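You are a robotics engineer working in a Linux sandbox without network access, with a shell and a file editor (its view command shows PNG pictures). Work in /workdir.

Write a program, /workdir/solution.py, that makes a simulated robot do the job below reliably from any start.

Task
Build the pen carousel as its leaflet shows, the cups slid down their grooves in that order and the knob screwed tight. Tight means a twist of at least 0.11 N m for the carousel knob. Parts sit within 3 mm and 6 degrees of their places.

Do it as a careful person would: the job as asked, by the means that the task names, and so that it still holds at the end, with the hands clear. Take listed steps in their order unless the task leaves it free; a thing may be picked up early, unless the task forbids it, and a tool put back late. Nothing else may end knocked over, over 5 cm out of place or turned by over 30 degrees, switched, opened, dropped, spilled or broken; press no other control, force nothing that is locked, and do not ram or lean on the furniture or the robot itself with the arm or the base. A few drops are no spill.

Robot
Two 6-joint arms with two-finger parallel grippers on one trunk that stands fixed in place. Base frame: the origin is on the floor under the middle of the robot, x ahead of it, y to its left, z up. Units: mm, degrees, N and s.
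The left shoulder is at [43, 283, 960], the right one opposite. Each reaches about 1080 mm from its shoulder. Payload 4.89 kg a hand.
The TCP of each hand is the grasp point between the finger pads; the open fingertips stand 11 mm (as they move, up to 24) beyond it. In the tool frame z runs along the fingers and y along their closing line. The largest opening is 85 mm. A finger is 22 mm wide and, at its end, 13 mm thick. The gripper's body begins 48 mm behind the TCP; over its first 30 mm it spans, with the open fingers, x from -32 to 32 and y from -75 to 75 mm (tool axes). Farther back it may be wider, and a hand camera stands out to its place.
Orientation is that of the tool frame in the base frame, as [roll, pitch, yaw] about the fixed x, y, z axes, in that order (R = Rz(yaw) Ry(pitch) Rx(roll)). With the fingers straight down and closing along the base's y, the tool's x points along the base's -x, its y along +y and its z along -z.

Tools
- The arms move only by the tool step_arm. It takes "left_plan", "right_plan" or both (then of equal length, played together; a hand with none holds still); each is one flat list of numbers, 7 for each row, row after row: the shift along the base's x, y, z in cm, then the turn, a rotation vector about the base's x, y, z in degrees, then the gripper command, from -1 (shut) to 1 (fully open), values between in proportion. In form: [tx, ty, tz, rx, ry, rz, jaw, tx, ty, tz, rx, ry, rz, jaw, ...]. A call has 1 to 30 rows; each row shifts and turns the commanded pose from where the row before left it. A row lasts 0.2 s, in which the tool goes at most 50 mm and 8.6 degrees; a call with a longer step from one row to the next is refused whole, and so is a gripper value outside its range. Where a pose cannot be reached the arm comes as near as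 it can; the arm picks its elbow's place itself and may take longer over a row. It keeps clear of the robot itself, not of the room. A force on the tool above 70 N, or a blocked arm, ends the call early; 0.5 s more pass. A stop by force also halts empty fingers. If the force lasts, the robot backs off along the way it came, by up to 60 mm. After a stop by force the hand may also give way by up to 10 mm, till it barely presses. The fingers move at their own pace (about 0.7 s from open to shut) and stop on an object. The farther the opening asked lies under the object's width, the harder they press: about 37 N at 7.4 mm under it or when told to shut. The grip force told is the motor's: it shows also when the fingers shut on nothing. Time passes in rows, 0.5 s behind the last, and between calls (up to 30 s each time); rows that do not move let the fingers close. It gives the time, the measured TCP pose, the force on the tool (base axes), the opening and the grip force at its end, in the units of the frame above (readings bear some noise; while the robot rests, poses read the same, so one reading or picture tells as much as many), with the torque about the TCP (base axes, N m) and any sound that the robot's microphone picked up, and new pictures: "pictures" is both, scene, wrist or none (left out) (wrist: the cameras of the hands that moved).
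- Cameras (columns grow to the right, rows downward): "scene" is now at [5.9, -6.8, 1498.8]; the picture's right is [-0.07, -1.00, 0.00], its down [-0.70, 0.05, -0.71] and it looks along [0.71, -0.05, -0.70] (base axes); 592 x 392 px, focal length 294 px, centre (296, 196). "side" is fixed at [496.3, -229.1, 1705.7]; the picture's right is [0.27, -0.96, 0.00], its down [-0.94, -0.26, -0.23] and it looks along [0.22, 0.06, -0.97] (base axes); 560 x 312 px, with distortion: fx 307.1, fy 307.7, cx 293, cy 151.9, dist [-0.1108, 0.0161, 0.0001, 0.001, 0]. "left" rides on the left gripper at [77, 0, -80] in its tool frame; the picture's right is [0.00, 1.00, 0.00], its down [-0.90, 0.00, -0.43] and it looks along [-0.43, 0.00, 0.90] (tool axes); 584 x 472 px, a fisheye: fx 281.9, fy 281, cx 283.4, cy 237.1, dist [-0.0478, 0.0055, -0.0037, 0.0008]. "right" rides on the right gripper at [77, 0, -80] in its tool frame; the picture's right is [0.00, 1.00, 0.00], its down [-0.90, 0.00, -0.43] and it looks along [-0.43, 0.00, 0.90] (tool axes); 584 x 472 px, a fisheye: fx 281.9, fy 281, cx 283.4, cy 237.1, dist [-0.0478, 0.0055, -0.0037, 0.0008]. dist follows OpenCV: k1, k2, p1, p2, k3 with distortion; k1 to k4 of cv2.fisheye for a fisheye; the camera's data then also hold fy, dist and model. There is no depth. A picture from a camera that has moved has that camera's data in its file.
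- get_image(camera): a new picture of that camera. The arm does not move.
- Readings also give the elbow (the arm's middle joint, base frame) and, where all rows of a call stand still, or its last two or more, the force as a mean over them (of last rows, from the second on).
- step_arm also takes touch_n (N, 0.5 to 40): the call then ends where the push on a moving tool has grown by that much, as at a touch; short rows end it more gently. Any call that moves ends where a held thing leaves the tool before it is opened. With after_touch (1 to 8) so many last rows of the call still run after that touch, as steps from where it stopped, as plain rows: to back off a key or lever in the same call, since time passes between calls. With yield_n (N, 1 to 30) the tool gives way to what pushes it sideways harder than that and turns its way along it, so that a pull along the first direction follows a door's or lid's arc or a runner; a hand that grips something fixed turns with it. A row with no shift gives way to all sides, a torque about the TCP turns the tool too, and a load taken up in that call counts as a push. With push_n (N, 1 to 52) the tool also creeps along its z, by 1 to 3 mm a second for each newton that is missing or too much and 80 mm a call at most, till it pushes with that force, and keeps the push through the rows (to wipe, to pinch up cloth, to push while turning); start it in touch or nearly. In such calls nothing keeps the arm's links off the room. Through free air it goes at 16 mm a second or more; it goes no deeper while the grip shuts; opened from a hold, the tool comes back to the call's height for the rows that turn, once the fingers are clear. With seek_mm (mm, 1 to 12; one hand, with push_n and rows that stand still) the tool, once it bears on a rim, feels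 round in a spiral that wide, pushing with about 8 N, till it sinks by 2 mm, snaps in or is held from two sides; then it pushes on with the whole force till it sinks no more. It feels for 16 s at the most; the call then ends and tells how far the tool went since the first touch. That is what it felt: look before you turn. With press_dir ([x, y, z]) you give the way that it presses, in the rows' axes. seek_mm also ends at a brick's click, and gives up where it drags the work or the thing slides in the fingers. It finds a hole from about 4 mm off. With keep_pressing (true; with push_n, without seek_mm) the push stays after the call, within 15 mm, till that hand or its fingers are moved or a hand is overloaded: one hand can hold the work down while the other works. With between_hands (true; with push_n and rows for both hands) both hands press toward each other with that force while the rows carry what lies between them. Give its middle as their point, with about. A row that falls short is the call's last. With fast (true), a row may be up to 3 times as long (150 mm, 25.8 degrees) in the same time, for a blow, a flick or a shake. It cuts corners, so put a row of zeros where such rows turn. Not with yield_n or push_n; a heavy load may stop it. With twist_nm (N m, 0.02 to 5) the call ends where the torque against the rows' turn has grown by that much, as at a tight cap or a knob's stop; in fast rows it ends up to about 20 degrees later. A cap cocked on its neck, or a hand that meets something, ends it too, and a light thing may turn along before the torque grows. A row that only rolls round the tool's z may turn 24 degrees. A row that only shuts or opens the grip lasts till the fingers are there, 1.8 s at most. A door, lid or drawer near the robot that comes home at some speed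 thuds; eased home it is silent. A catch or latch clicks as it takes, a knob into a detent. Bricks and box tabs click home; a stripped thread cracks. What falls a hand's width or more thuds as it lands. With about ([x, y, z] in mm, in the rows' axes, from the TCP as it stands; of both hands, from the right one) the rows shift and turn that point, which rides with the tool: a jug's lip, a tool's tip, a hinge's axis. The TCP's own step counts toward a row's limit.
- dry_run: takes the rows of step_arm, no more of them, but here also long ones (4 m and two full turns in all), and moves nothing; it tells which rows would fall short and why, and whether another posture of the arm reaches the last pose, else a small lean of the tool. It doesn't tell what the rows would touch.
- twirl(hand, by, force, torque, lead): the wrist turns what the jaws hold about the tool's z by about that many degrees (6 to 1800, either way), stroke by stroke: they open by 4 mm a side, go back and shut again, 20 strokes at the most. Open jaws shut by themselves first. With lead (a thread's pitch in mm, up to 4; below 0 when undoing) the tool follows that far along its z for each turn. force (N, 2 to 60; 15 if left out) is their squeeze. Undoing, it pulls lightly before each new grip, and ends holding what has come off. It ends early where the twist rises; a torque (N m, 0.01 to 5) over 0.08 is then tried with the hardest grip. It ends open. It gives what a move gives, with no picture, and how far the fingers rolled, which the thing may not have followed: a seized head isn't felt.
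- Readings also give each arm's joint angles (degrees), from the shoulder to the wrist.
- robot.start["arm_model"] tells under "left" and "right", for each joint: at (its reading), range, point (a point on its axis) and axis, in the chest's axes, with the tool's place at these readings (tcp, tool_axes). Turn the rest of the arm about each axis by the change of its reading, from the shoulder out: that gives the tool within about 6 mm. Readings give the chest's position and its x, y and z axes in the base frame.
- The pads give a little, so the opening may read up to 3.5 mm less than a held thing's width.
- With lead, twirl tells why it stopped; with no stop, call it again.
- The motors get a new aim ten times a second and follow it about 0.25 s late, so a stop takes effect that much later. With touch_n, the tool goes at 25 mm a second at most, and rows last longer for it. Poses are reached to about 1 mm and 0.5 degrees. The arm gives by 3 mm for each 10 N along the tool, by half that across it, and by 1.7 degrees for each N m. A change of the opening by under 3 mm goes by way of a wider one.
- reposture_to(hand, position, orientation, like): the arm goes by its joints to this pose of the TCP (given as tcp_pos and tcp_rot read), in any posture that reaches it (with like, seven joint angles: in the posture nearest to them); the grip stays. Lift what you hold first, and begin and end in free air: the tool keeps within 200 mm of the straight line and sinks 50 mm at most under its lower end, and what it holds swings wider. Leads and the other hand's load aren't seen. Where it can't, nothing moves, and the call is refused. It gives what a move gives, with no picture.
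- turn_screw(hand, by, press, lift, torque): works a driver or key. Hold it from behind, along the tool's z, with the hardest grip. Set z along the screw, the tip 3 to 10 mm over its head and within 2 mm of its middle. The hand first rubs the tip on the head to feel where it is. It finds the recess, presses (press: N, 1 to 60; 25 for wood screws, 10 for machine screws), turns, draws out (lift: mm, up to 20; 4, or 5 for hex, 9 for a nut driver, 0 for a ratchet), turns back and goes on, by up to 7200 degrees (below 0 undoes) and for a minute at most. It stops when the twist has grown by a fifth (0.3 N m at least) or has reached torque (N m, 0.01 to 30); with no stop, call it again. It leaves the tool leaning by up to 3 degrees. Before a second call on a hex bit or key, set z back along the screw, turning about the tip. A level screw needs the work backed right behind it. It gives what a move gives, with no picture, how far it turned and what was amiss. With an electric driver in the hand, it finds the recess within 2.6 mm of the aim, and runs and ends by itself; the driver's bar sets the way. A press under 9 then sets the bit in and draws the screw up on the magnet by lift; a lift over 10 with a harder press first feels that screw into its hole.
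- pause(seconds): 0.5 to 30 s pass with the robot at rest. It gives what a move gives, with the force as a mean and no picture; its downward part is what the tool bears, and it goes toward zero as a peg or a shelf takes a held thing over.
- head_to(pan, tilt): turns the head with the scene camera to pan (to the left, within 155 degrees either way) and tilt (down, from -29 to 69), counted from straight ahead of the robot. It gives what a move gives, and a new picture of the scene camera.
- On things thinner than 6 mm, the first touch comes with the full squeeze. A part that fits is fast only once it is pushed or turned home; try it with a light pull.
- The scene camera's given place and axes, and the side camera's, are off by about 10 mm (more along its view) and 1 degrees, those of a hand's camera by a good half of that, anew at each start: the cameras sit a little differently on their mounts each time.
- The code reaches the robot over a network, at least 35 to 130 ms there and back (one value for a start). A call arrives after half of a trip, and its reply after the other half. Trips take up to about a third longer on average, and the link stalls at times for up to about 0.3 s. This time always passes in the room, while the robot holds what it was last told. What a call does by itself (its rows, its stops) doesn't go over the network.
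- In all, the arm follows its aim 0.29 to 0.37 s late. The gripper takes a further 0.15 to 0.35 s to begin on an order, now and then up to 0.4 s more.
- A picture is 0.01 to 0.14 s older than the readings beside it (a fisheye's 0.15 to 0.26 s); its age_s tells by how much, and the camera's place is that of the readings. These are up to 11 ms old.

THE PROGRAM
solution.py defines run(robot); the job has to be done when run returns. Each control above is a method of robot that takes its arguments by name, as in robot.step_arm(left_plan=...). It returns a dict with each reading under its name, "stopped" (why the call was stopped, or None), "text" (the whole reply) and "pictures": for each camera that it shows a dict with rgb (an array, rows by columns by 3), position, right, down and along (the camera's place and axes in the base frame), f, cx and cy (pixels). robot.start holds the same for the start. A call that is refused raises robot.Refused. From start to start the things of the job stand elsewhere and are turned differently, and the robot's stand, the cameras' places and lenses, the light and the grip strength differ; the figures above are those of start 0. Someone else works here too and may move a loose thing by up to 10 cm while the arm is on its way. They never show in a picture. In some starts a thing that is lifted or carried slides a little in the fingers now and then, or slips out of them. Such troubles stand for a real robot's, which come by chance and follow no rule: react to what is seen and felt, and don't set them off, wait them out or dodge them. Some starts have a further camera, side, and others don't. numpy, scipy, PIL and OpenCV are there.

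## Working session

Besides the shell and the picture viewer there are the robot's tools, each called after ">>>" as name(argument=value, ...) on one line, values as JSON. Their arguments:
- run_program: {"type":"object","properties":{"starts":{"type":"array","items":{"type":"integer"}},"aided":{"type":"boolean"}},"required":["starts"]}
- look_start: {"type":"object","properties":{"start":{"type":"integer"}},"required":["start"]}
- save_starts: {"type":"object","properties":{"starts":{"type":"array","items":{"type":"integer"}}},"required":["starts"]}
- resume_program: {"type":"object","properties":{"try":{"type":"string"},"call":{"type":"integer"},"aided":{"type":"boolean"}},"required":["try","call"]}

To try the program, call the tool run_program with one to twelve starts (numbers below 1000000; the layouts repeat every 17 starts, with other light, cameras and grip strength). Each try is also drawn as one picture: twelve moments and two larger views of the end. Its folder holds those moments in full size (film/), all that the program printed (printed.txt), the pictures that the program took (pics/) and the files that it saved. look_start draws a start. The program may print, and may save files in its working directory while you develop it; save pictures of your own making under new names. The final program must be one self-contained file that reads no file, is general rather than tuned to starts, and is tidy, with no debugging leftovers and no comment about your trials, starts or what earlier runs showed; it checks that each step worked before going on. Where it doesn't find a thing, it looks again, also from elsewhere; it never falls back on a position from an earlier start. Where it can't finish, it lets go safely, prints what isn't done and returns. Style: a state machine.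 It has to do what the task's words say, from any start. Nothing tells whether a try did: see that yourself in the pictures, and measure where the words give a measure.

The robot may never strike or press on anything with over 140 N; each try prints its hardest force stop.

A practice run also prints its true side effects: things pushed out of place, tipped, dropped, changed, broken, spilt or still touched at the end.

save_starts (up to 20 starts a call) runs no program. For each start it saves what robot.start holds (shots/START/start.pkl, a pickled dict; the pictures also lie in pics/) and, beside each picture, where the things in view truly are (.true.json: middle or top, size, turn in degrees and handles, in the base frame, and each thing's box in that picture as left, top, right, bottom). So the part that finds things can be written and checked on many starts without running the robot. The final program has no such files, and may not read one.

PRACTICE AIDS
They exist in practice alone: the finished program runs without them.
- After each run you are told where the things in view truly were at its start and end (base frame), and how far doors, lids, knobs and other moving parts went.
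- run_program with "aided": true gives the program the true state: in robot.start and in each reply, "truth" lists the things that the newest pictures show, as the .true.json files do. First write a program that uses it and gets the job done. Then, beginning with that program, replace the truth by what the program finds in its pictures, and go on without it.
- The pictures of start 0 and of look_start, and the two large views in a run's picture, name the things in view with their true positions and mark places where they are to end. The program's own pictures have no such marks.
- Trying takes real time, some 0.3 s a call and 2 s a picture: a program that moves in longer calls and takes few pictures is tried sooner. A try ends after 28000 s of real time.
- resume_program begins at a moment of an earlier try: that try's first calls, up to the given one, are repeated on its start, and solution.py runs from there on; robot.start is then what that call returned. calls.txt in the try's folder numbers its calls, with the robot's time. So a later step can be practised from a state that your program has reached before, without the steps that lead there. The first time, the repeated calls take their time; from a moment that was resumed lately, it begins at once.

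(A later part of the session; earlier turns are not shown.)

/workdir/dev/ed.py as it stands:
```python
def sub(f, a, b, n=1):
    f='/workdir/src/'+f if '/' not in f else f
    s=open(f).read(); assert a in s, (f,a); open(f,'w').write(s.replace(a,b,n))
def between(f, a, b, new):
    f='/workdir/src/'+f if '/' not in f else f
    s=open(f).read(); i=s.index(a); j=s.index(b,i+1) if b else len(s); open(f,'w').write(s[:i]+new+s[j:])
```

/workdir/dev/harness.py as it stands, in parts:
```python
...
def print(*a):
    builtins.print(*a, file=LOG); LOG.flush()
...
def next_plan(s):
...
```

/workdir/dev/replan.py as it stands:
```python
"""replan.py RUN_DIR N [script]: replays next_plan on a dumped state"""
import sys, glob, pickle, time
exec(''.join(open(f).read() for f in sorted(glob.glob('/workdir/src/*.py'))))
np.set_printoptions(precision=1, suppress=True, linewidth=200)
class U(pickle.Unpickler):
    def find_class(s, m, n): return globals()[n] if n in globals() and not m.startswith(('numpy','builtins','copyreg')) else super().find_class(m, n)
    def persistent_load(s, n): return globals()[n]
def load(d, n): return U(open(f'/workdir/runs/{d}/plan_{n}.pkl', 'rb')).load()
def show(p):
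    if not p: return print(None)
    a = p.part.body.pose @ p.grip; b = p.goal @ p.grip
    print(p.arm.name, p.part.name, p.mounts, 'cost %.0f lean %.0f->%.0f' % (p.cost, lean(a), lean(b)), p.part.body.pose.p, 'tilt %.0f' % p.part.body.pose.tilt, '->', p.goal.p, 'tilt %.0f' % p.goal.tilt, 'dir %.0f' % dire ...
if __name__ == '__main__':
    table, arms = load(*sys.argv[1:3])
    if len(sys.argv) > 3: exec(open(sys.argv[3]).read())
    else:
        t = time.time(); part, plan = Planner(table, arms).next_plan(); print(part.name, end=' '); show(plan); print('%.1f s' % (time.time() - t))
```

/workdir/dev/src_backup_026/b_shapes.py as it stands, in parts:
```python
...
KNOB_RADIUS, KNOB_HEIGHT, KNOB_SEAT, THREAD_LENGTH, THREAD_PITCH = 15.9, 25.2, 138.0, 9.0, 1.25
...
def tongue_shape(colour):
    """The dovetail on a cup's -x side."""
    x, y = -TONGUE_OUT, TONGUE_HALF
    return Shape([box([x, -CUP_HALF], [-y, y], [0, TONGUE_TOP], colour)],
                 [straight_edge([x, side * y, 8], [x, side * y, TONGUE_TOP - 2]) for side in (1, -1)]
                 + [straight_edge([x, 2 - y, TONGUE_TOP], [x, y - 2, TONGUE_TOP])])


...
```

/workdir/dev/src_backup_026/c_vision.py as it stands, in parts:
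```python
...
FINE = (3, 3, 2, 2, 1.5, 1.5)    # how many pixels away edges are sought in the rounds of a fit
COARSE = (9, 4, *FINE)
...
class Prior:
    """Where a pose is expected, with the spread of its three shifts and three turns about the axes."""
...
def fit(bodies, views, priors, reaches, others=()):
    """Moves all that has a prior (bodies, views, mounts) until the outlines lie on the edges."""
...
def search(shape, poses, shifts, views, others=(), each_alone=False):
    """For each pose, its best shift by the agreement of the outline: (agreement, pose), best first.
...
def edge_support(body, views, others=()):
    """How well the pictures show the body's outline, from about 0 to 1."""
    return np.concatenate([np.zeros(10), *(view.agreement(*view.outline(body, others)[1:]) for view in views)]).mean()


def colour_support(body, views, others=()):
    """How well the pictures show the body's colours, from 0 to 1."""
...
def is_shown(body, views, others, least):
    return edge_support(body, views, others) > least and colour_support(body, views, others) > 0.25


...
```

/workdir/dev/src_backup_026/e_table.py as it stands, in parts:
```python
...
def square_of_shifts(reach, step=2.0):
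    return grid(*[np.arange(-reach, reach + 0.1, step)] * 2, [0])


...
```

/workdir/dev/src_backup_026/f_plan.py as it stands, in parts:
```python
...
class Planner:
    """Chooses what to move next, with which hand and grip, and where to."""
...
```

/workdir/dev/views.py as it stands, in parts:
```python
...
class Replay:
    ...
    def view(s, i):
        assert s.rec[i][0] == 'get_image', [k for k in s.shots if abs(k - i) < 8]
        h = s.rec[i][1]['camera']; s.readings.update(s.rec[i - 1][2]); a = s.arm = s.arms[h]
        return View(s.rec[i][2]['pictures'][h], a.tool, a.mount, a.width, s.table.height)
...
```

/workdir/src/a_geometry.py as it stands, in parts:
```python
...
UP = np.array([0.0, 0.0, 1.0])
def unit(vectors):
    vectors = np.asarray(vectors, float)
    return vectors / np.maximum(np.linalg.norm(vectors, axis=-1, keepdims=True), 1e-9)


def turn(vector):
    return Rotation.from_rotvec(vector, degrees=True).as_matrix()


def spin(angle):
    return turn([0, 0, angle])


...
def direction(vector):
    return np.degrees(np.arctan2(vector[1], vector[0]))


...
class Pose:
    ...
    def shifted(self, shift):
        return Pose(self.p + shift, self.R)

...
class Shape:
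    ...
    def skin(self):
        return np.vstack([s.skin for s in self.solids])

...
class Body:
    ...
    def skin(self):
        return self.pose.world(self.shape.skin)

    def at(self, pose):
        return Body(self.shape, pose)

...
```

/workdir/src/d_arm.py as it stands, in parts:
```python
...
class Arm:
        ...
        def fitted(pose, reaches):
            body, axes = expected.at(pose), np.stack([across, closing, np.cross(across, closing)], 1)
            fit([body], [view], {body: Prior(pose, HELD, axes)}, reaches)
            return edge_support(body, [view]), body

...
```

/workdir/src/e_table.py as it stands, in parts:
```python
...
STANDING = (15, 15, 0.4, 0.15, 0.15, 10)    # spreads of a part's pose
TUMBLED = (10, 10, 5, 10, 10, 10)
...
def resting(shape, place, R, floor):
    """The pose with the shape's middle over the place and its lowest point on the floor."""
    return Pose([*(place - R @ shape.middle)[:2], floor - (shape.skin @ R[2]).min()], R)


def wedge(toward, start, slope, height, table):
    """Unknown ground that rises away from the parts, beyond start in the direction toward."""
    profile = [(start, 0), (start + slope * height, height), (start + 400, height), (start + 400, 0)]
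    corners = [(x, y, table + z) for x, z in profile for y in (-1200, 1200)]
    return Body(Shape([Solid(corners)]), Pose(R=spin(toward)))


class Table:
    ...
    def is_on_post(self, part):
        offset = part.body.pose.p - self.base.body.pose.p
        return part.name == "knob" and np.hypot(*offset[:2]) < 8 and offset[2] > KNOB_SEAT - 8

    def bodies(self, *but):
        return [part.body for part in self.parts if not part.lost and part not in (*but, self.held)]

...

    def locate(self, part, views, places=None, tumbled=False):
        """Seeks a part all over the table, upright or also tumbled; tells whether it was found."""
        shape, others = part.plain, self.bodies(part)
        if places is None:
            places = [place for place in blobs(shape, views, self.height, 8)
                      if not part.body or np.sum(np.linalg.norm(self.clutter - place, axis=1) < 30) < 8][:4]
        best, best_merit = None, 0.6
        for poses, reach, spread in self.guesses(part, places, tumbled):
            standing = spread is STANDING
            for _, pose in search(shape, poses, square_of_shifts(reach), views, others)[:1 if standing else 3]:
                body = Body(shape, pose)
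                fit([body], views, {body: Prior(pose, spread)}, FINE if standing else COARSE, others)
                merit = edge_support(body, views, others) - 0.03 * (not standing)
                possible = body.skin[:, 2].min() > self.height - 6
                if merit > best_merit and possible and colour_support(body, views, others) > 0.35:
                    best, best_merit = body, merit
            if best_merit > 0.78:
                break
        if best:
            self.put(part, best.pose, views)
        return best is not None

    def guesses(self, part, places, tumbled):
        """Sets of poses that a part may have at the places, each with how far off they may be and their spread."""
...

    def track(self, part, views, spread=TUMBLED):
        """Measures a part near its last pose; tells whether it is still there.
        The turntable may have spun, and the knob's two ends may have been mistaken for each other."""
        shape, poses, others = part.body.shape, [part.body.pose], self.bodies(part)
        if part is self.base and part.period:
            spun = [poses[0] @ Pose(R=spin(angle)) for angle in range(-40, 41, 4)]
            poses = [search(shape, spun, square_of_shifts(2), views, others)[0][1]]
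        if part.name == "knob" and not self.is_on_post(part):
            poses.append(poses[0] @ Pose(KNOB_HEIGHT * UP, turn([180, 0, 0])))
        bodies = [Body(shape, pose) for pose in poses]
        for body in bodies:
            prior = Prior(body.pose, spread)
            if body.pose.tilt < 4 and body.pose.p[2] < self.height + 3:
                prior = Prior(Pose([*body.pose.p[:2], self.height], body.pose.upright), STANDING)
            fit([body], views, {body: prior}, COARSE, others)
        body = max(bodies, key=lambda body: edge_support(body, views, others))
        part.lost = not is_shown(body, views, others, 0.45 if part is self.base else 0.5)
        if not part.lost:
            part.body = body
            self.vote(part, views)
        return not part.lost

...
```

View /workdir/dev/a.png

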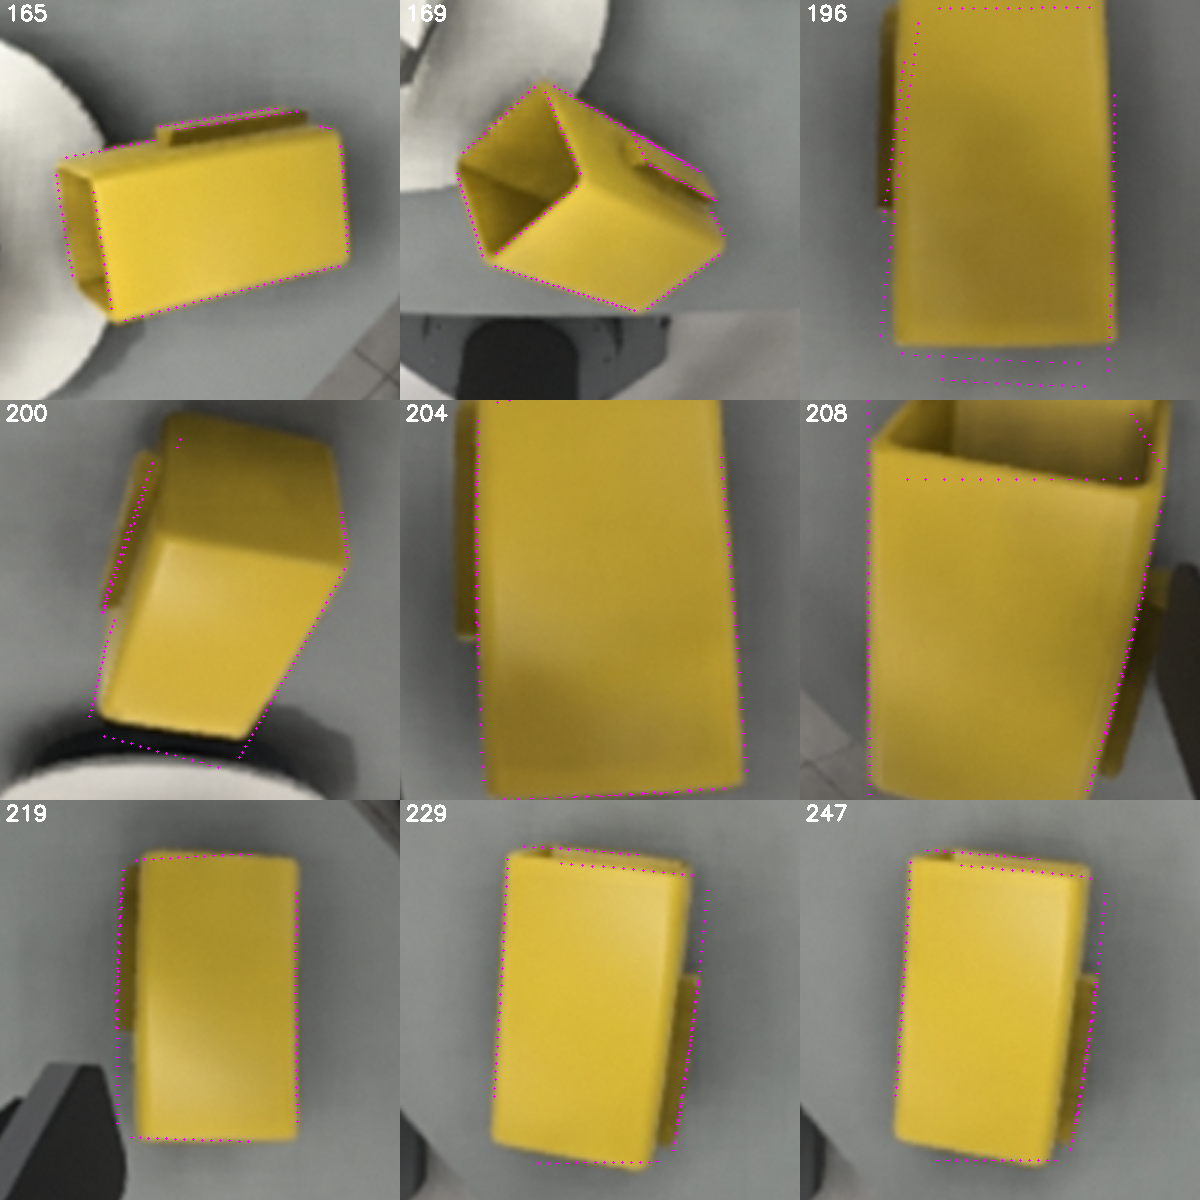

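```bash
cd /workdir; cp -r src dev/src_backup_027; cat src/a_geometry.py; cat src/d_arm.py; cat dev/ed.py
```

```text
"""Builds the pen carousel: ring, turntable, the four cups in the leaflet's order, then the knob.

The parts are found and measured by fitting their outlines to the pictures of the hand cameras,
whose mounts are calibrated on the way. A state machine looks, picks the next step from what it
sees, does it with guarded moves and looks again. Units: mm, degrees, N; base frame.
"""
import itertools
from collections import Counter
from dataclasses import dataclass, field, replace
from functools import cached_property, lru_cache, partial
from operator import itemgetter

import cv2
import numpy as np
from scipy import ndimage
from scipy.spatial import ConvexHull
from scipy.spatial.transform import Rotation

# ------------------------------------------------------------------ geometry

UP = np.array([0.0, 0.0, 1.0])


def unit(vectors):
    vectors = np.asarray(vectors, float)
    return vectors / np.maximum(np.linalg.norm(vectors, axis=-1, keepdims=True), 1e-9)


def turn(vector):
    return Rotation.from_rotvec(vector, degrees=True).as_matrix()


def spin(angle):
    return turn([0, 0, angle])


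def turn_vector(matrix):
    return Rotation.from_matrix(matrix).as_rotvec(degrees=True)


def wrap(angle):
    return (angle + 180) % 360 - 180


def direction(vector):
    return np.degrees(np.arctan2(vector[1], vector[0]))


def circle_points(count):
    angles = np.arange(count) * 2 * np.pi / count
    return np.stack([np.cos(angles), np.sin(angles), np.zeros(count)], 1)


def grid(*axes):
    return np.stack(np.meshgrid(*axes, indexing="ij"), -1).reshape(-1, len(axes))


def square_of_shifts(reach, step=2.0):
    return grid(*[np.arange(-reach, reach + 0.1, step)] * 2, [0])


class Pose:
    def __init__(self, p=(0, 0, 0), R=np.eye(3)):
        self.p, self.R = np.array(p, float), np.array(R, float)

    def __matmul__(self, other):
        return Pose(self.world(other.p), self.R @ other.R)

    def inverse(self):
        return Pose(-self.p @ self.R, self.R.T)

    def world(self, points):
        return np.asarray(points) @ self.R.T + self.p

    def local(self, points):
        return (np.asarray(points) - self.p) @ self.R

    def shifted(self, shift):
        return Pose(self.p + shift, self.R)

    def nudged(self, step):
        """Shifted by step[:3] and turned about its own origin by step[3:]."""
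        return Pose(self.p + step[:3], turn(step[3:]) @ self.R)

    def step_from(self, other):
        return np.r_[self.p - other.p, turn_vector(self.R @ other.R.T)]

    @property
    def tilt(self):
        return np.degrees(np.arccos(np.clip(self.R[2, 2], -1, 1)))

    @property
    def upright(self):
        """The orientation without its tilt."""
        return spin(direction(self.R[:, 0]))


class Solid:
    """The convex hull of some corners, with points along its edges."""

    def __init__(self, corners, colour=None):
        self.corners, self.colour = np.asarray(corners, float), colour
        hull = ConvexHull(self.corners)
        self.planes = np.unique(hull.equations.round(4), axis=0)
        self.triangles = self.corners[hull.simplices]
        points = [self.corners]
        for face, others in enumerate(hull.neighbors):
            for k, other in enumerate(others):
                if other > face and hull.equations[face, :3] @ hull.equations[other, :3] < 0.999:
                    a, b = np.delete(self.triangles[face], k, 0)
                    points.append(np.linspace(a, b, int(np.linalg.norm(b - a) / 10) + 2)[1:-1])
        self.skin = np.vstack(points)


def box(xs, ys, zs, colour=None):
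    return Solid(grid(xs, ys, zs), colour)


def lathe(profile, colour=None):
    """A round solid, from the radii and heights of its rims."""
    rim = circle_points(16 if max(profile)[0] > 15 else 8)
    return Solid(np.vstack([radius * rim + height * UP for radius, height in profile]), colour)


def drum(radius, bottom, top, colour=None):
    return lathe([(radius, bottom), (radius, top)], colour)


def edge_rows(centres, tangents, radius, facing, spread):
    """Samples of a rounded edge. It shows where a line of sight grazes it within spread of
    the way it is facing; with no spread it is a crease, which shows from all sides."""
    def column(value, width):
        return np.broadcast_to(value, (len(centres), width))
    limit = -2 if spread is None else np.cos(np.radians(spread))
    return np.vstack([
        np.hstack([centres, column(side * tangents, 3), column(radius, 1), column(facing, 3), column(limit, 1)])
        for side in ((1,) if spread is None else (1, -1))])


def straight_edge(a, b, radius=0.0, facing=UP, spread=None):
    a, b = np.array(a, float), np.array(b, float)
    centres = np.linspace(a, b, int(np.linalg.norm(b - a) / 3) + 2)
    return edge_rows(centres, unit(b - a), radius, unit(facing), spread)


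def plain_face(points, facing):
    """Samples of a face that shows no edges; they have no tangents."""
    return edge_rows(points, np.zeros(3), 0, facing, 65)[:len(points)]


def rod_edge(radius, bottom, top):
    return straight_edge(bottom * UP, top * UP, radius, spread=180)


def rim_edge(radius, height, fillet=0.0, slope=45, spread=45):
    """The slope is the angle by which the edge faces upward."""
    radial, (out, up) = circle_points(int(16 + radius)), spin(slope)[:2, 0]
    centres = radial * (radius - fillet) + UP * (height - np.sign(slope) * fillet)
    return edge_rows(centres, np.cross(UP, radial), fillet, out * radial + up * UP, spread)


class Shape:
    """Solids, which hide things and must be kept clear of, and the edges that show in pictures."""

    def __init__(self, solids, edges=()):
        self.solids = list(solids)
        self.edges = np.vstack([np.zeros((0, 11)), *edges])

    def __add__(self, other):
        return Shape(self.solids + other.solids, [self.edges, other.edges])

    def placed(self, pose):
        edges = self.edges.copy()
        edges[:, :3] = pose.world(edges[:, :3])
        edges[:, 3:6] = edges[:, 3:6] @ pose.R.T
        edges[:, 7:10] = edges[:, 7:10] @ pose.R.T
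        return Shape([Solid(pose.world(s.corners), s.colour) for s in self.solids], [edges])

    @cached_property
    def planes(self):
        most = max(len(s.planes) for s in self.solids)
        return np.array([s.planes[np.arange(most) % len(s.planes)] for s in self.solids], np.float32)

    @cached_property
    def skin(self):
        return np.vstack([s.skin for s in self.solids])

    @cached_property
    def middle(self):
        return (self.skin.min(0) + self.skin.max(0)) / 2

    @cached_property
    def radius(self):
        return np.linalg.norm(self.skin - self.middle, axis=1).max()

    @cached_property
    def faces(self):
        """Points spread evenly over the surface, and the colour of each."""
        triangles = np.vstack([s.triangles for s in self.solids])
        colours = np.array([s.colour for s in self.solids for _ in s.triangles])
        sides = triangles[:, 1:] - triangles[:, :1]
        areas = np.linalg.norm(np.cross(sides[:, 0], sides[:, 1]), axis=1)
        chance = np.random.default_rng(0)
        chosen = chance.choice(len(areas), 150, p=areas / areas.sum())
        points = np.einsum("nk,nkd->nd", chance.dirichlet([1, 1, 1], len(chosen)), triangles[chosen])
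        return points, colours[chosen]

    def heights(self, points):
        return (self.planes[..., :3] @ np.asarray(points, np.float32).T) + self.planes[..., 3:]

    def distance(self, points):
        return self.heights(points).max(1).min(0)

    def hides(self, points, eye, skin=0.9):
        """Which points a solid hides from the eye; its outer skin counts as clear."""
        near, far = self.heights(points) + skin, self.heights([eye]) + skin
        crossing = near / np.where(np.abs(near - far) < 1e-6, -1e-6, near - far)
        enter = np.where(near > far + 1e-6, crossing, 0).max(1)
        leave = np.where(near > far + 1e-6, 1, crossing).min(1)
        return (np.maximum(enter, 0) < np.minimum(leave, 1)).any(0)

    def outline(self, eye):
        """The points of the edges that show from the eye, and their tangents. Rims seen end-on do not count."""
        centres, tangents, radii, facing, limits = np.split(self.edges, [3, 6, 7, 10], 1)
        rays = centres - eye
        rays -= (rays * tangents).sum(1, keepdims=True) * tangents
        lean = np.minimum(radii / np.maximum(np.linalg.norm(rays, axis=1, keepdims=True), 1e-6), 0.9)
        lean[~tangents.any(1)] = 1
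        normals = np.cross(tangents, unit(rays)) * np.sqrt(1 - lean ** 2) - unit(rays) * lean
        end_on = (np.abs((unit(centres - eye) * tangents).sum(1)) > 0.85) & (np.abs(tangents[:, 2]) < 0.1)
        shown = ((normals * facing).sum(1) >= limits[:, 0]) & ~end_on
        points, tangents = (centres + radii * normals)[shown], tangents[shown]
        free = ~self.hides(points, eye)
        return points[free], tangents[free]


@dataclass(eq=False)
class Body:
    shape: Shape
    pose: Pose

    @property
    def middle(self):
        return self.pose.world(self.shape.middle)

    @property
    def skin(self):
        return self.pose.world(self.shape.skin)

    def at(self, pose):
        return Body(self.shape, pose)

    def distance(self, points):
        """The least distance to any of the points; distances over 40 count as 40."""
        points = points[np.linalg.norm(points - self.middle, axis=1) < self.shape.radius + 40]
        return min(40, self.shape.distance(self.pose.local(points)).min()) if len(points) else 40

    def gap(self, other):
        if np.linalg.norm(self.middle - other.middle) > self.shape.radius + other.shape.radius + 40:
            return 40
        return min(self.distance(other.skin), other.distance(self.skin))

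    def hides(self, points, eye, skin=0.9):
        return self.shape.hides(self.pose.local(points), self.pose.local(eye), skin)


# ------------------------------------------------------------------ the arms

FINGERS_DOWN = np.diag([-1.0, 1.0, -1.0])
WIDE_OPEN = 85
ARM_RADIUS = 62          # of the wrist's housings and the forearm
MOST_ROLL = 168          # of the last joint, either way
HELD = (4, 1.5, 4, 0.7, 4, 2)    # spreads of a held part's pose; the second axis is the closing line


class Trouble(Exception):
    """A step did not go as planned."""


def tool_pose(position, heading, pitch=0.0):
    """Fingers down with the camera behind them along the heading, pitched to point ahead."""
    return Pose(position, spin(heading) @ turn([0, -pitch, 0]) @ FINGERS_DOWN)


class Arm:
    def __init__(self, robot, name, readings):
        self.robot, self.name, self.readings = robot, name, readings
        self.opening = WIDE_OPEN
        self.parked = False
        self.load = None     # the held part's body, in the tool frame
        model, picture = readings["arm_model"][name], readings["pictures"][name]
        points, axes, tcp = np.array(model["point"]), np.array(model["axis"]), np.array(model["tcp"])
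        self.shoulder = points[0] + readings["chest position"]
        self.length = sum(np.linalg.norm(np.cross(points[j] - points[i], axes[1])) for i, j in ((1, 3), (3, 4)))
        self.side_offset = (points[6] - points[0]) @ axes[1]
        self.wrist_length = abs((points[6] - points[5]) @ axes[5])
        self.hand_length = abs((tcp - points[5]) @ axes[6])
        axes = Rotation.from_matrix(np.transpose([picture[key] for key in ("right", "down", "along")]))
        self.mount = Mount(self.tool.inverse() @ Pose(picture["position"], axes.as_matrix()))
        self.lens = picture
        self.aim = self.tool     # where the last order sends the tool

    @property
    def tool(self):
        angles = Rotation.from_euler("xyz", self.readings[self.name + "_tcp_rot"], degrees=True)
        return Pose(self.readings[self.name + "_tcp_pos"], angles.as_matrix())

    @property
    def width(self):
        return self.readings[self.name + "_gripper_width"]

    @property
    def force(self):
        return np.array(self.readings[self.name + "_wrist_force"])

    @property
    def side(self):
        return np.sign(self.shoulder[1])

    def carried(self, tool):
        """The bodies that the hand would hold at that pose."""
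        return [self.load.at(tool @ self.load.pose)] if self.load else []

    def posture(self, tool):
        """The reach to spare, the last joint's angle, the arm's azimuth and points in wrist and forearm."""
        along = tool.R[:, 2]
        wrist = tool.p - self.hand_length * along - self.shoulder
        azimuth = direction(wrist) - np.degrees(np.arcsin(self.side_offset / max(np.hypot(*wrist[:2]), 200)))
        across = spin(azimuth)[:, 1]
        forward = unit(np.cross(along, across))
        bend = wrist - self.wrist_length * forward
        forearm = bend - self.side_offset * across
        roll = direction([-tool.R[:, 0] @ forward, -tool.R[:, 1] @ forward])
        points = self.shoulder + np.array([wrist, bend, forearm, 0.88 * forearm, 0.76 * forearm])
        return self.length - np.linalg.norm(forearm), roll, azimuth, points

    def spare(self, tool):
        return self.posture(tool)[0]

    def reaches(self, tool, spare=6):
        left, roll, _, _ = self.posture(tool)
        return left > spare and abs(roll) < MOST_ROLL

    def drawn_in(self, tool, spare=6):
        """The pose, brought nearer to the shoulder if it is out of reach."""
        while self.spare(tool) < spare:
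            tool = tool.shifted(2 * unit((self.shoulder - tool.p) * [1, 1, 0]))
        return tool

    def line(self, start, goal, stride, twist=8):
        """Poses along a straight way that turns the way round which the last joint allows."""
        def heading(tool):
            azimuth = self.posture(tool)[2]
            return azimuth + wrap(direction(tool.R[:, 1]) - 90 - azimuth)
        swing = heading(goal) - heading(start)
        rest = turn_vector(spin(-swing) @ goal.R @ start.R.T)
        count = int(max(np.linalg.norm(goal.p - start.p) / stride, (abs(swing) + np.linalg.norm(rest)) / twist)) + 1
        return [Pose(start.p + t * (goal.p - start.p), spin(t * swing) @ turn(t * rest) @ start.R)
                for t in np.linspace(0, 1, count + 1)]

    def call(self, control, **arguments):
        reply = getattr(self.robot, control)(**arguments)
        self.readings.update(reply)
        if reply["stopped"] or control == "twirl":
            self.aim = self.tool
        return reply["stopped"] or ""

    def follow(self, poses, **options):
        """Runs from the first of the poses through the others; tells whether a touch ended that."""
        jaw = 2 * self.opening / WIDE_OPEN - 1
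        for first in range(0, len(poses) - 1, 30):
            piece = poses[first:first + 31]
            steps = [b.step_from(a) for a, b in zip(piece, piece[1:])]
            plan = [float(value) for step in steps for value in (*(step[:3] / 10), *step[3:], jaw)]
            stopped = self.call("step_arm", **{self.name + "_plan": plan}, **options)
            if "as much as was asked" in stopped:
                return True
            if stopped:
                raise Trouble(stopped)
            self.aim = piece[-1]
        return False

    def move(self, goal, stride=45, **options):
        return self.follow(self.line(self.aim, goal, stride), **options)

    def rise(self, height, stride=25):
        """Goes straight up, as far as the reach allows."""
        self.follow([self.drawn_in(tool, 2) for tool in self.line(self.aim, self.aim.shifted(height * UP), stride)])

    def settle(self, goal):
        """Goes to a pose and corrects it until it reads right to about half a millimetre sideways."""
        if np.linalg.norm(goal.step_from(self.aim)) > 0.3:
            self.move(goal, stride=10)
        for _ in range(3):
            error = self.tool.step_from(goal)
            if np.hypot(*error[:2]) < 0.55 and abs(error[2]) < 1.5:
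                break
            self.aim = goal.nudged(0.8 * error)
            self.move(goal, stride=10)

    def set_opening(self, opening):
        if opening != self.opening:
            self.opening = opening
            self.move(self.aim)

    def look(self, table):
        self.call("pause", seconds=0.5)
        picture = self.robot.get_image(camera=self.name)["pictures"][self.name]
        return View(picture, self.tool, self.mount, self.width, table)

    def measure_load(self, view):
        """Finds where the held part sits in the fingers, even if it has slid down or swung;
        tells whether the view shows it."""
        expected, = self.carried(view.pose)
        closing = view.pose.R[:, 1]
        across = unit(np.cross(closing, expected.pose.R[:, 2]))

        def fitted(pose, reaches):
            body, axes = expected.at(pose), np.stack([across, closing, np.cross(across, closing)], 1)
            fit([body], [view], {body: Prior(pose, HELD, axes)}, reaches)
            return edge_support(body, [view]), body

        def likeliest(angles, drops, shifts):
            swings = [view.pose @ Pose(R=turn([0, angle, 0])) @ view.pose.inverse() for angle in angles]
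            poses = [swing @ expected.pose.shifted(-drop * UP) for swing in swings for drop in drops]
            return [pose for _, pose in search(expected.shape, poses, shifts, [view])[:3]]

        starts = [expected.pose, *likeliest([0], np.arange(-4.5, 26, 1.5), square_of_shifts(4, 0.8))]
        edges, body = max((fitted(pose, FINE) for pose in starts), key=itemgetter(0))
        if edges < 0.62:
            starts = likeliest(range(-48, 49, 6), range(0, 41, 8), grid(*[np.arange(-4, 5, 2)] * 2) @ [across, UP])
            fits = [fitted(pose, COARSE) for pose in starts]
            better = [found for found in fits if found[0] > max(edges + 0.12, 0.48)]
            edges, body = max(better, key=itemgetter(0), default=(edges, body))
        view.hiding.append(body)
        seen = edges > 0.4 and colour_support(body, [view]) > 0.25
        if seen:
            self.load = body.at(view.pose.inverse() @ body.pose)
        return seen

    def imagine(self, tool):
        """A view from that pose, good only for telling what would show."""
        view = View(self.lens, tool, self.mount, self.width, None)
        view.hiding += self.carried(tool)
        return view

    def viewpoint(self, target, distance, heading, pitch):
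        """The tool pose from which the camera sees the target clear of the fingers."""
        tool = tool_pose([0, 0, 0], heading, pitch)
        camera = tool @ self.mount.pose
        return tool.shifted(target - camera.world(distance * unit([0, 0.12, 1])))


class Stance:
    """The space that an arm fills with its hand at a pose."""

    def __init__(self, arm, tool, opening, carried=()):
        self.bodies = [Body(gripper_shape(round(opening), trim=5), tool), *carried]
        self.links = arm.posture(tool)[3]

    @property
    def bottom(self):
        return min(self.links[:, 2].min() - ARM_RADIUS, *(body.skin[:, 2].min() for body in self.bodies))

    def gap(self, other):
        links = other.shape.distance(other.pose.local(self.links)).min() - ARM_RADIUS
        return min(links, *(other.gap(body) for body in self.bodies))


def sub(f, a, b, n=1):
    f='/workdir/src/'+f if '/' not in f else f
    s=open(f).read(); assert a in s, (f,a); open(f,'w').write(s.replace(a,b,n))
def between(f, a, b, new):
    f='/workdir/src/'+f if '/' not in f else f
    s=open(f).read(); i=s.index(a); j=s.index(b,i+1) if b else len(s); open(f,'w').write(s[:i]+new+s[j:])
```

```bash
cd /workdir; PYTHONPATH=dev python3 - <<'E'
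from ed import *
sub('e_table.py', '''def wedge(toward''', '''def laid_flat(body, floor):
    """The pose in which a box comes to rest if it tips onto its nearest face."""
    R = body.pose.R
    normal = max([*R.T, *-R.T], key=itemgetter(2))
    angle = np.degrees(np.arccos(min(normal[2], 1)))
    return resting(body.shape, body.middle, turn(angle * unit(np.cross(normal, UP))) @ R, floor)


def wedge(toward''')
between('e_table.py', '''        best, best_merit = None, 0.6''', '''            if best_merit > 0.78:''', '''        best, best_merit = None, 0.6
        for poses, reach, spread in self.guesses(part, places, tumbled):
            standing = spread is STANDING
            for _, pose in search(shape, poses, square_of_shifts(reach), views, others)[:1 if standing else 3]:
                merit, body = self.fitted(shape, pose, spread, views, others, FINE if standing else COARSE)
                if merit > best_merit and colour_support(body, views, others) > 0.35:
                    best, best_merit = body, merit
''')
sub('e_table.py', '''    def locate(self, part''', '''    def fitted(self, shape, pose, spread, views, others, reaches=COARSE):
        """The merit and the body of a fit from the pose. A pose that is flat on the table is the
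        likelier one, and one that cuts into it has no merit."""
        body = Body(shape, pose)
        fit([body], views, {body: Prior(pose, spread)}, reaches, others)
        merit = edge_support(body, views, others) - 0.03 * (spread is not STANDING)
        return merit * (body.skin[:, 2].min() > self.height - 6), body

    def locate(self, part''')
between('e_table.py', '''    def track(self, part''', '''        if not part.lost:
            part.body = body''', '''    def track(self, part, views, spread=TUMBLED):
        """Measures a part near its last pose; tells whether it is still there. The turntable may have spun,
        the knob's two ends may have been mistaken for each other, and a cup that leaned may have fallen flat."""
        shape, poses, others = part.body.shape, [part.body.pose], self.bodies(part)
        if part is self.base and part.period:
            spun = [poses[0] @ Pose(R=spin(angle)) for angle in range(-40, 41, 4)]
            poses = [search(shape, spun, square_of_shifts(2), views, others)[0][1]]
        if part.name == "knob" and not self.is_on_post(part):
            poses.append(poses[0] @ Pose(KNOB_HEIGHT * UP, turn([180, 0, 0])))
        starts = [(Pose([*pose.p[:2], self.height], pose.upright), STANDING)
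                  if pose.tilt < 4 and pose.p[2] < self.height + 3 else (pose, spread) for pose in poses]
        if part.is_cup and starts[0][1] is not STANDING:
            flat = laid_flat(Body(part.plain, poses[0]), self.height)
            starts.append((search(shape, [flat], square_of_shifts(12), views, others)[0][1], STANDING))
        merit, body = max((self.fitted(shape, *start, views, others) for start in starts), key=itemgetter(0))
        part.lost = not (merit > 0 and is_shown(body, views, others, 0.45 if part is self.base else 0.5))
''')
E
cat > /tmp/v2.py <<'E'
import sys; sys.path.insert(0,'/workdir/dev')
import replan, views as V, numpy as np, time
R = V.Replay('027_start154')
T = R.table
def conv(b): return V.Pose(b.pose.p, b.pose.R)
for start, seq in ((191, (196,200,204,208,219)), (204,(208,219,229)), (229,(232,247)), (169,(165,169))):
    table, arms = replan.load('027_start154', start)
    c = R.part['yellow cup']; c.body = V.Body(c.plain+V.tongue_shape('yellow'), conv(table.loose[0].body)); c.votes = table.loose[0].votes.copy(); c.lost=False
    for n in ('ring','turntable','red cup','foot'): R.part[n].lost = True
    for i in seq:
        v = R.view(i); t=time.time(); ok = T.track(c, [v]); P=c.body.pose
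        print(start, i, ok, 'mid', c.body.middle, 'tilt %.0f dir %.1f' % (P.tilt, V.direction(P.R[:,2])), 'x', P.R[:,0], 'sup %.2f' % V.edge_support(c.body,[v]), c.votes, '%.2fs' % (time.time()-t))
E
python3 /tmp/v2.py
```

```text
191 196 True mid [ 677.8  -102.18  755.64] tilt 90 dir 44.6 x [-0.7   0.71  0.  ] sup 0.88 [ 2.27  0.   -0.57 -1.06  0.36 -1.16 -0.7  -0.16] 0.14s
191 200 True mid [ 677.98 -102.03  755.36] tilt 90 dir 44.5 x [-0.7   0.71 -0.  ] sup 0.84 [ 3.23  0.   -0.57 -1.37  0.01 -2.13 -1.27 -0.72] 0.19s
191 204 True mid [ 677.69 -102.1   755.73] tilt 90 dir 44.6 x [-0.7   0.71  0.  ] sup 0.88 [ 4.17  0.   -0.98 -1.69  0.08 -2.48 -1.78 -0.72] 0.17s
191 208 True mid [ 677.89 -102.43  755.68] tilt 90 dir 44.5 x [-0.7   0.71  0.  ] sup 0.87 [ 5.14  0.   -0.98 -2.09  0.03 -3.06 -2.01 -0.97] 0.14s
191 219 True mid [ 677.69 -102.59  755.13] tilt 90 dir 44.9 x [-0.71  0.71  0.  ] sup 0.90 [ 6.28  0.   -0.93 -2.43  0.34 -3.43 -1.96 -0.97] 0.14s
204 208 True mid [ 677.88 -102.43  755.68] tilt 90 dir 44.5 x [-0.7   0.71  0.  ] sup 0.87 [ 2.2  -1.03 -2.22 -3.32 -0.23 -3.48 -2.48 -1.16] 0.15s
204 219 True mid [ 677.69 -102.59  755.13] tilt 90 dir 44.9 x [-0.71  0.71  0.  ] sup 0.90 [ 3.34 -1.03 -2.17 -3.65  0.07 -3.85 -2.42 -1.16] 0.14s
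204 229 True mid [ 677.5  -102.37  754.94] tilt 90 dir 44.7 x [-0.7   0.71  0.  ] sup 0.88 [ 4.45 -1.03 -2.17 -4.01  0.4  -4.18 -2.42 -1.16] 0.14s
229 232 True mid [ 677.78 -102.3   754.96] tilt 90 dir 44.6 x [-0.7   0.71  0.  ] sup 0.88 [ 2.34 -1.03 -4.62 -4.96 -0.14 -4.96 -5.   -1.17] 0.14s
229 247 True mid [ 677.56 -102.21  755.09] tilt 90 dir 44.6 x [-0.7   0.71 -0.  ] sup 0.88 [ 3.43 -1.03 -4.62 -5.31  0.15 -5.28 -5.   -1.17] 0.15s
169 165 True mid [ 672.97 -107.72  772.72] tilt 63 dir 44.6 x [-0.7   0.72 -0.01] sup 0.87 [ 2.25  0.    0.   -1.11  0.26 -1.22 -0.16 -0.16] 0.14s
169 169 True mid [ 673.27 -107.59  773.7 ] tilt 62 dir 44.2 x [-0.69  0.72 -0.01] sup 0.86 [ 2.49  0.    0.   -1.46  0.12 -1.76 -0.31 -0.31] 0.14s
```

```bash
cd /workdir; cat > /tmp/s2.py <<'E'
table, arms = load('027_start154', 191)
c = table.loose[0]; c.body = c.body.at(laid_flat(Body(c.plain, c.body.pose), table.height)); c.body = c.body.at(c.body.pose.shifted(np.array([677.8,-102.2,755.])-Body(c.plain,c.body.pose).middle))
t=time.time(); part, plan = Planner(table, arms).next_plan(); show(plan); print(time.time()-t)
E
python3 dev/replan.py 027_start154 191 /tmp/s2.py; grep -l "locate knob True.*tilt 1[0-9][0-9]" runs/*/trace.txt; grep -c "locate knob True.*tilt [1-9]" runs/*/trace.txt | grep -v ":0"; cat dev/harness.py
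```

```text
right yellow cup False cost 135 lean 33->57 [ 646.2 -132.8  755. ] tilt 90 -> [ 681.1 -103.1  729.8] tilt 0 dir 0
1.6582069396972656
runs/022_start6/trace.txt
runs/023_start5/trace.txt
runs/021_start13/trace.txt:1
runs/022_start12/trace.txt:2
runs/022_start6/trace.txt:2
runs/023_start15/trace.txt:1
runs/023_start5/trace.txt:5


# ---- development harness (not part of the final program)
import pickle, time, io, traceback, builtins, functools
np.set_printoptions(precision=2, suppress=True, linewidth=220)
LOG = open('trace.txt', 'w')
def print(*a):
    builtins.print(*a, file=LOG); LOG.flush()
TRUE_NAMES = {'foot': 'carousel foot', 'ring': 'bearing ring', 'turntable': 'carousel turntable', 'knob': 'carousel knob',
              **{c + ' cup': c + ' pen cup' for c in CUP_HEIGHTS}}
class Recorder:
    def __init__(s, robot):
        s.robot, s.start, s.Refused = robot, robot.start, robot.Refused
        s.file = open('log.pkl', 'wb'); s.truth = {}; s.n = 0; s.t = 0; s.dump('start', {}, robot.start)
    def dump(s, name, kw, reply):
        if name in ('get_image', 'start'):
            for t in reply.get('truth') or []: s.truth[t['name']] = dict(t, n=s.n)
        r = dict(reply); s.t = r.get('time', s.t)
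        if r.get('pictures'):
            r['pictures'] = {k: dict(p, rgb=cv2.imencode('.png', p['rgb'])[1].tobytes()) for k, p in r['pictures'].items()}
        pickle.dump((name, kw, r), s.file); s.file.flush()
    def __getattr__(s, name):
        def call(**kw):
            reply = getattr(s.robot, name)(**kw); s.n += 1; s.dump(name, kw, reply)
            if s.t > 1700: raise SystemError('too long')
            if 'left the tool' in (reply.get('stopped') or ''): REC['watch'] = REC['job'].table.held and REC['job'].table.held.name
            if name == 'get_image' and REC.get('watch'):
                t = s.truth.get(TRUE_NAMES[REC['watch']])
                if t and t['n'] == s.n: print('   LANDED', REC.pop('watch'), t['centre'], 'tilt', t['tilt'], 'from axis %.0f' % np.hypot(*(t['centre'] - REC['job'].table.base.body.pose.p)[:2]), 'call', s.n)
            for key in ('heard', 'out of reach', 'fingers rolled'):
                if key in reply['text']: print('   #', s.n, [l[:150] for l in reply['text'].split('\n') if key in l])
            if name == 'step_arm' and 'touch_n' in kw or name == 'twirl':
                h = kw.get('hand') or ('left' if 'left_plan' in kw else 'right'); j = REC['job']
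                print('   #', s.n, name, kw.get('touch_n', ''), 'STOP' if reply['stopped'] else '', reply[h + '_tcp_pos'], 'F', reply[h + '_wrist_force'], 'M', reply[h + '_moment'],
                      'depth %.1f' % (j.table.height + j.plan.part.entry - (Pose(reply[h + '_tcp_pos'], j.arm.tool.R) @ j.arm.load.pose).p[2]) if j.arm.load else '')
            return reply
        return call
REC = {}
def truth_of(part):
    name = part.name
    if name == 'foot' and len(REC['job'].table.built) > 1: name = 'turntable'
    t = REC['r'].truth.get(TRUE_NAMES[name])
    return t if t and t['n'] >= REC['r'].n - 1 else None
def versus(part, pose):
    t = truth_of(part)
    if not t: return ''
    own = {'foot': POST_TOP / 2, 'ring': 4.5, 'turntable': 56, 'knob': 12.7}
    if part.is_cup: c = pose.world([-3, 0, CUP_HEIGHTS[part.colour] / 2])
    elif part.name == 'foot' and len(REC['job'].table.built) > 1: c = pose.world([0, 0, 56 + 24.7])
    else: c = pose.world([0, 0, own[part.name]])
    y = wrap(direction(pose.R[:, 0]) - t['yaw'])
    if not part.is_cup: y = (y + 45) % 90 - 45 if part.period else 0
    return 'ERR %s yaw %.1f tilt %.1f/%s' % ((c - t['centre']).round(1), y, pose.tilt, t['tilt'])
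def wrap_method(cls, name, after):
    f = getattr(cls, name)
    @functools.wraps(f)
    def g(*a, **k):
        out = f(*a, **k); after(out, *a, **k); return out
    setattr(cls, name, g)
def state_logger(name):
    f = getattr(Job, name)
    @functools.wraps(f)
    def g(s):
        t0 = time.process_time()
        if name != 'choose': print('[%d t=%.0f] %s' % (REC['r'].n, REC['r'].t, name), s.arm.name, s.plan.part.name if s.plan and name not in ('seek', 'examine') else [p.name for p in s.table.lost])
        out = f(s)
        if name in ('choose', 'recover') and out and out.__name__ in ('approach', 'carry'):
            p = s.plan; a = p.part.body.pose @ p.grip; b = p.goal @ p.grip
            print('   plan %s %s mounts=%s cost %.0f lean %.0f->%.0f roll %.0f->%.0f from' % (p.arm.name, p.part.name, p.mounts, p.cost, lean(a), lean(b), p.arm.posture(a)[1], p.arm.posture(b)[1]), p.part.body.pose.p.round(), 'to', p.goal.p.round(), 'cpu %.1f' % (time.process_time() - t0))
        return out
    setattr(Job, name, g)
for _n in 'survey choose seek examine approach take carry mate slide set_down screw recover inspect unscrew'.split():
    if hasattr(Job, _n): state_logger(_n)
_es, _cs = edge_support, colour_support
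REC['support'] = np.zeros(2)
def edge_support(*a, **k):
    REC['support'] = np.array([_es(*a, **k), -1]); return REC['support'][0]
def colour_support(*a, **k):
    REC['support'][1] = _cs(*a, **k); return REC['support'][1]
wrap_method(Table, 'track', lambda out, s, part, *a, **k: print('   track', part.name, out, REC['support'], part.body.pose.p, versus(part, part.body.pose), part.votes.round(1) if part.is_cup else ''))
wrap_method(Table, 'locate', lambda out, s, part, *a, **k: print('   locate', part.name, out, *((part.body.pose.p, 'tilt %.0f' % part.body.pose.tilt, versus(part, part.body.pose), part.votes.round(1) if part.is_cup else '') if out else ())))
wrap_method(Table, 'calibrate', lambda out, s, v, m: print('   table', s.height, [x.pose.p for x in m]))
_fit = fit
def fit(bodies, views, priors, *a, **k):
    _fit(bodies, views, priors, *a, **k); REC['step'] = bodies[0].pose.step_from(priors[bodies[0]].pose)
wrap_method(Table, 'seated', lambda out, s, part, v: print('   seated', part.name, out is not None, REC['support'], REC['step']))
wrap_method(Arm, 'measure_load', lambda out, s, v: print('   load', out, REC['support'], 'at', s.load.pose.p, 'step', REC['step'], 'w', s.width, versus(REC['job'].table.held, v.pose @ s.load.pose)))
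def run(robot):
    robot = REC['r'] = Recorder(robot); job = REC['job'] = Job(robot)
    try: job.run()
    except Exception: print(traceback.format_exc())
    print('END t=%.0f calls %d cpu %.0f' % (robot.t, robot.n, time.process_time()))
    builtins.print('built', len(job.table.built), 't', robot.t)
import copy
class Dumper(pickle.Pickler):
    def persistent_id(s, o): return o.__name__ if isinstance(o, type) and o in (Table, Part, Body, Shape, Solid, Pose, Arm, Mount) else None
_next_plan = Planner.next_plan
def next_plan(s):
    out = _next_plan(s); table, arms = s.table, s.arms
    if out[1] is None or not out[1].mounts:
        bare = [copy.copy(a) for a in arms]
        for a in bare: a.robot = None; a.lens = dict(a.lens, rgb=a.lens['rgb'][..., :0]); a.readings = {k: v for k, v in a.readings.items() if k != 'pictures'}
        keep = [(p, p.close_views) for p in table.parts + table.built]
        for p, _ in keep: p.close_views = []
        try:
            with open('plan_%d.pkl' % REC['r'].n, 'wb') as f: Dumper(f).dump((table, bare))
        except Exception as e: print('no dump', e)
        for p, v in keep: p.close_views = v
    return out
Planner.next_plan = next_plan
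wrap_method(Job, 'look_from', lambda out, s, *a, **k: s.arm.load and print('   vantage load at', s.held_pose().p.round(), 'goal', s.plan.goal.p.round(), 'from', s.plan.part.body.pose.p.round()))
```

```bash
cd /workdir; for r in 022_start6 023_start5 022_start12 023_start15; do echo == $r; grep -n -A8 "locate knob True.*tilt [1-9]" runs/$r/trace.txt | cut -c1-170 | grep -E "knob" | head -16; done
```

```text
== 022_start6
251:   locate knob True [933.38  40.08 752.21] tilt 104 ERR [105.1 129.9 -27.9] yaw 0.0 tilt 104.3/180 
253-choose: there is no way to handle the knob
254-[440 t=792] recover right ['knob']
255-[442 t=810] seek right ['knob']
256-   track knob False [ 0. -1.] [933.38  40.08 752.21] ERR [105.1 129.9 -27.9] yaw 0.0 tilt 104.3/180 
257-   locate knob False
258-   track knob False [-0.01 -1.  ] [933.38  40.08 752.21] ERR [105.1 129.9 -27.9] yaw 0.0 tilt 104.3/180 
259:   locate knob True [772.17 254.21 754.7 ] tilt 162 ERR [-47.3 345.9 -34.4] yaw 0.0 tilt 162.1/180 
260-choose: there is no way to handle the knob
261-[448 t=821] recover right ['knob']
262-[450 t=853] seek right ['knob']
263-   track knob True [0.8 0.4] [773.86 254.21 751.34] ERR [-47.5 346.8 -36.9] yaw 0.0 tilt 151.9/180 
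264-choose: there is no way to handle the knob
265-[452 t=854] recover right ['knob']
266-[454 t=886] seek right ['knob']
267-   track knob True [0.8  0.42] [773.95 255.23 748.37] ERR [-48.  347.7 -39.6] yaw 0.0 tilt 149.8/180 
== 023_start5
140:   locate knob True [796.12  10.38 756.58] tilt 179 ERR [0.1 0.5 0.9] yaw 0.0 tilt 179.4/180 
165:   locate knob True [823.33  52.14 743.25] tilt 79 ERR [ 3.2  2.9 -0.2] yaw 0.0 tilt 78.6/90 
166-   plan left knob mounts=False cost 128 lean 33->46 roll 57->57 from [823.  52. 743.] to [816.  40. 730.] cpu 4.4
167-[282 t=535] approach left knob
168-   track knob True [0.78 0.89] [822.92  52.61 743.48] ERR [3.1 2.9 0.1] yaw 0.0 tilt 78.1/90 
169-[287 t=545] take left knob
171-[290 t=551] carry left knob
172-[293 t=556] set_down left knob
178:   locate knob True [1087.55 -173.26  743.23] tilt 83 ERR [ 201.2 -279.    -1.3] yaw 0.0 tilt 83.3/90 
179-choose: there is no way to handle the knob
180-[301 t=567] recover left ['knob']
181-[303 t=588] seek left ['knob']
182-   track knob False [ 0.39 -1.  ] [1087.55 -173.26  743.23] ERR [ 201.2 -279.    -1.3] yaw 0.0 tilt 83.3/90 
183-   locate knob False
184-   track knob False [ 0.19 -1.  ] [1087.55 -173.26  743.23] ERR [ 201.2 -279.    -1.3] yaw 0.0 tilt 83.3/90 
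185:   locate knob True [877.81 111.57 738.39] tilt 5 ERR [-2.1 -5.   5.1] yaw 0.0 tilt 4.7/90 
== 022_start12
250:   locate knob True [952.11   6.72 728.5 ] tilt 13 ERR [-1.6 -0.3 -2.1] yaw 0.0 tilt 13.3/180 
252-   plan left knob mounts=False cost 84 lean 23->11 roll 2->-6 from [952.   7. 728.] to [780. 100. 729.] cpu 3.2
253-[406 t=715] approach right knob
254-   track knob True [0.63 0.9 ] [954.58   6.43 726.81] ERR [ 0.5  0.5 -3.9] yaw 0.0 tilt 13.9/180 
255-[413 t=737] take left knob
257-[419 t=746] carry left knob
258-[422 t=751] set_down left knob
297:   locate knob True [ 686.86 -148.8   745.38] tilt 91 ERR [ 0.3 -0.1  0.1] yaw 0.0 tilt 91.2/90 
== 023_start15
279:   locate knob True [799.94  46.21 743.72] tilt 90 ERR [ 0.5  0.2 -2.2] yaw 0.0 tilt 89.6/90 
280-   plan left knob mounts=False cost 27 lean 0->0 roll 26->77 from [800.  46. 744.] to [810.  41. 745.] cpu 10.5
281-[460 t=852] approach left knob
282-   track knob True [0.6  0.83] [799.74  45.82 744.06] ERR [ 0.3 -0.  -1.9] yaw 0.0 tilt 89.9/90 
283-[464 t=868] take left knob
285-[470 t=877] carry left knob
286-[473 t=881] set_down left knob
```

```bash
cd /workdir; sed -n 134,160p runs/023_start5/trace.txt | cut -c1-170
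```

```text
   DROP knob from [811.  56. 811.]
carry: forced drop
[234 t=409] recover right knob
[236 t=412] seek right ['knob']
   LANDED knob [796.0, 10.0, 743.0] tilt 180 from axis 93 call 238
   track knob False [-0.02 -1.  ] [811.18  55.43 809.28] ERR [15.1 45.5 79. ] yaw 0.0 tilt 0.3/180 
   locate knob True [796.12  10.38 756.58] tilt 179 ERR [0.1 0.5 0.9] yaw 0.0 tilt 179.4/180 
   plan right foot mounts=False cost 23 lean 0->0 roll 104->108 from [766. -78. 731.] to [ 756. -140.  730.] cpu 78.9
[238 t=413] approach right foot
   track foot True [0.83 0.54] [765.39 -78.69 731.19] ERR [-0.6  0.5  0.9] yaw 0.2 tilt 0.1/0 
[243 t=448] take right foot
   # 244 step_arm 5  [765.7, -78.1, 897.1] F [0.4, -0.2, 0.1] M [-0.03, 0.01, -0.02] 
[246 t=454] carry right foot
[249 t=457] set_down right foot
   load True [0.82 0.5 ] at [  0.22  -0.3  165.52] step [ 0.01 -0.19  0.29 -0.02 -0.   -0.03] w 7.3 ERR [-0.6 -0.4  1.4] yaw 0.2 tilt 0.1/0
   # 252 step_arm 5  [755.5, -139.8, 905.7] F [0.6, -0.3, -14.8] M [-0.05, -0.02, 0.0] depth -10.3
   # 253 step_arm 4 STOP [756.2, -139.8, 897.1] F [-0.1, -0.4, -14.3] M [0.03, -0.01, 0.02] depth -1.7
[255 t=466] seek right ['foot']
   track foot True [0.82 0.56] [ 756.51 -139.73  731.49] ERR [0.4 0.3 1.2] yaw 0.2 tilt 0.1/0 
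   plan left knob mounts=False cost 154 lean 55->35 roll 56->62 from [796.  10. 757.] to [782.  56. 746.] cpu 33.2
[257 t=467] approach right knob
   track knob True [0.71 0.94] [796.14  11.48 756.09] ERR [-0.1  0.7  0.4] yaw 0.0 tilt 178.7/180 
[264 t=510] take left knob
   # 265 step_arm 5  [801.4, 20.2, 754.6] F [-1.0, -0.5, -0.5] M [0.04, -0.01, 0.0] 
[269 t=518] carry left knob
[274 t=525] set_down left knob
   load True [0.67 0.75] at [6.12 0.77 8.07] step [-0.22  0.59 -0.13  0.1  -0.11 -0.85] w 31.3 ERR [-0.2  0.1  0.2] yaw 0.0 tilt 89.9/90
```

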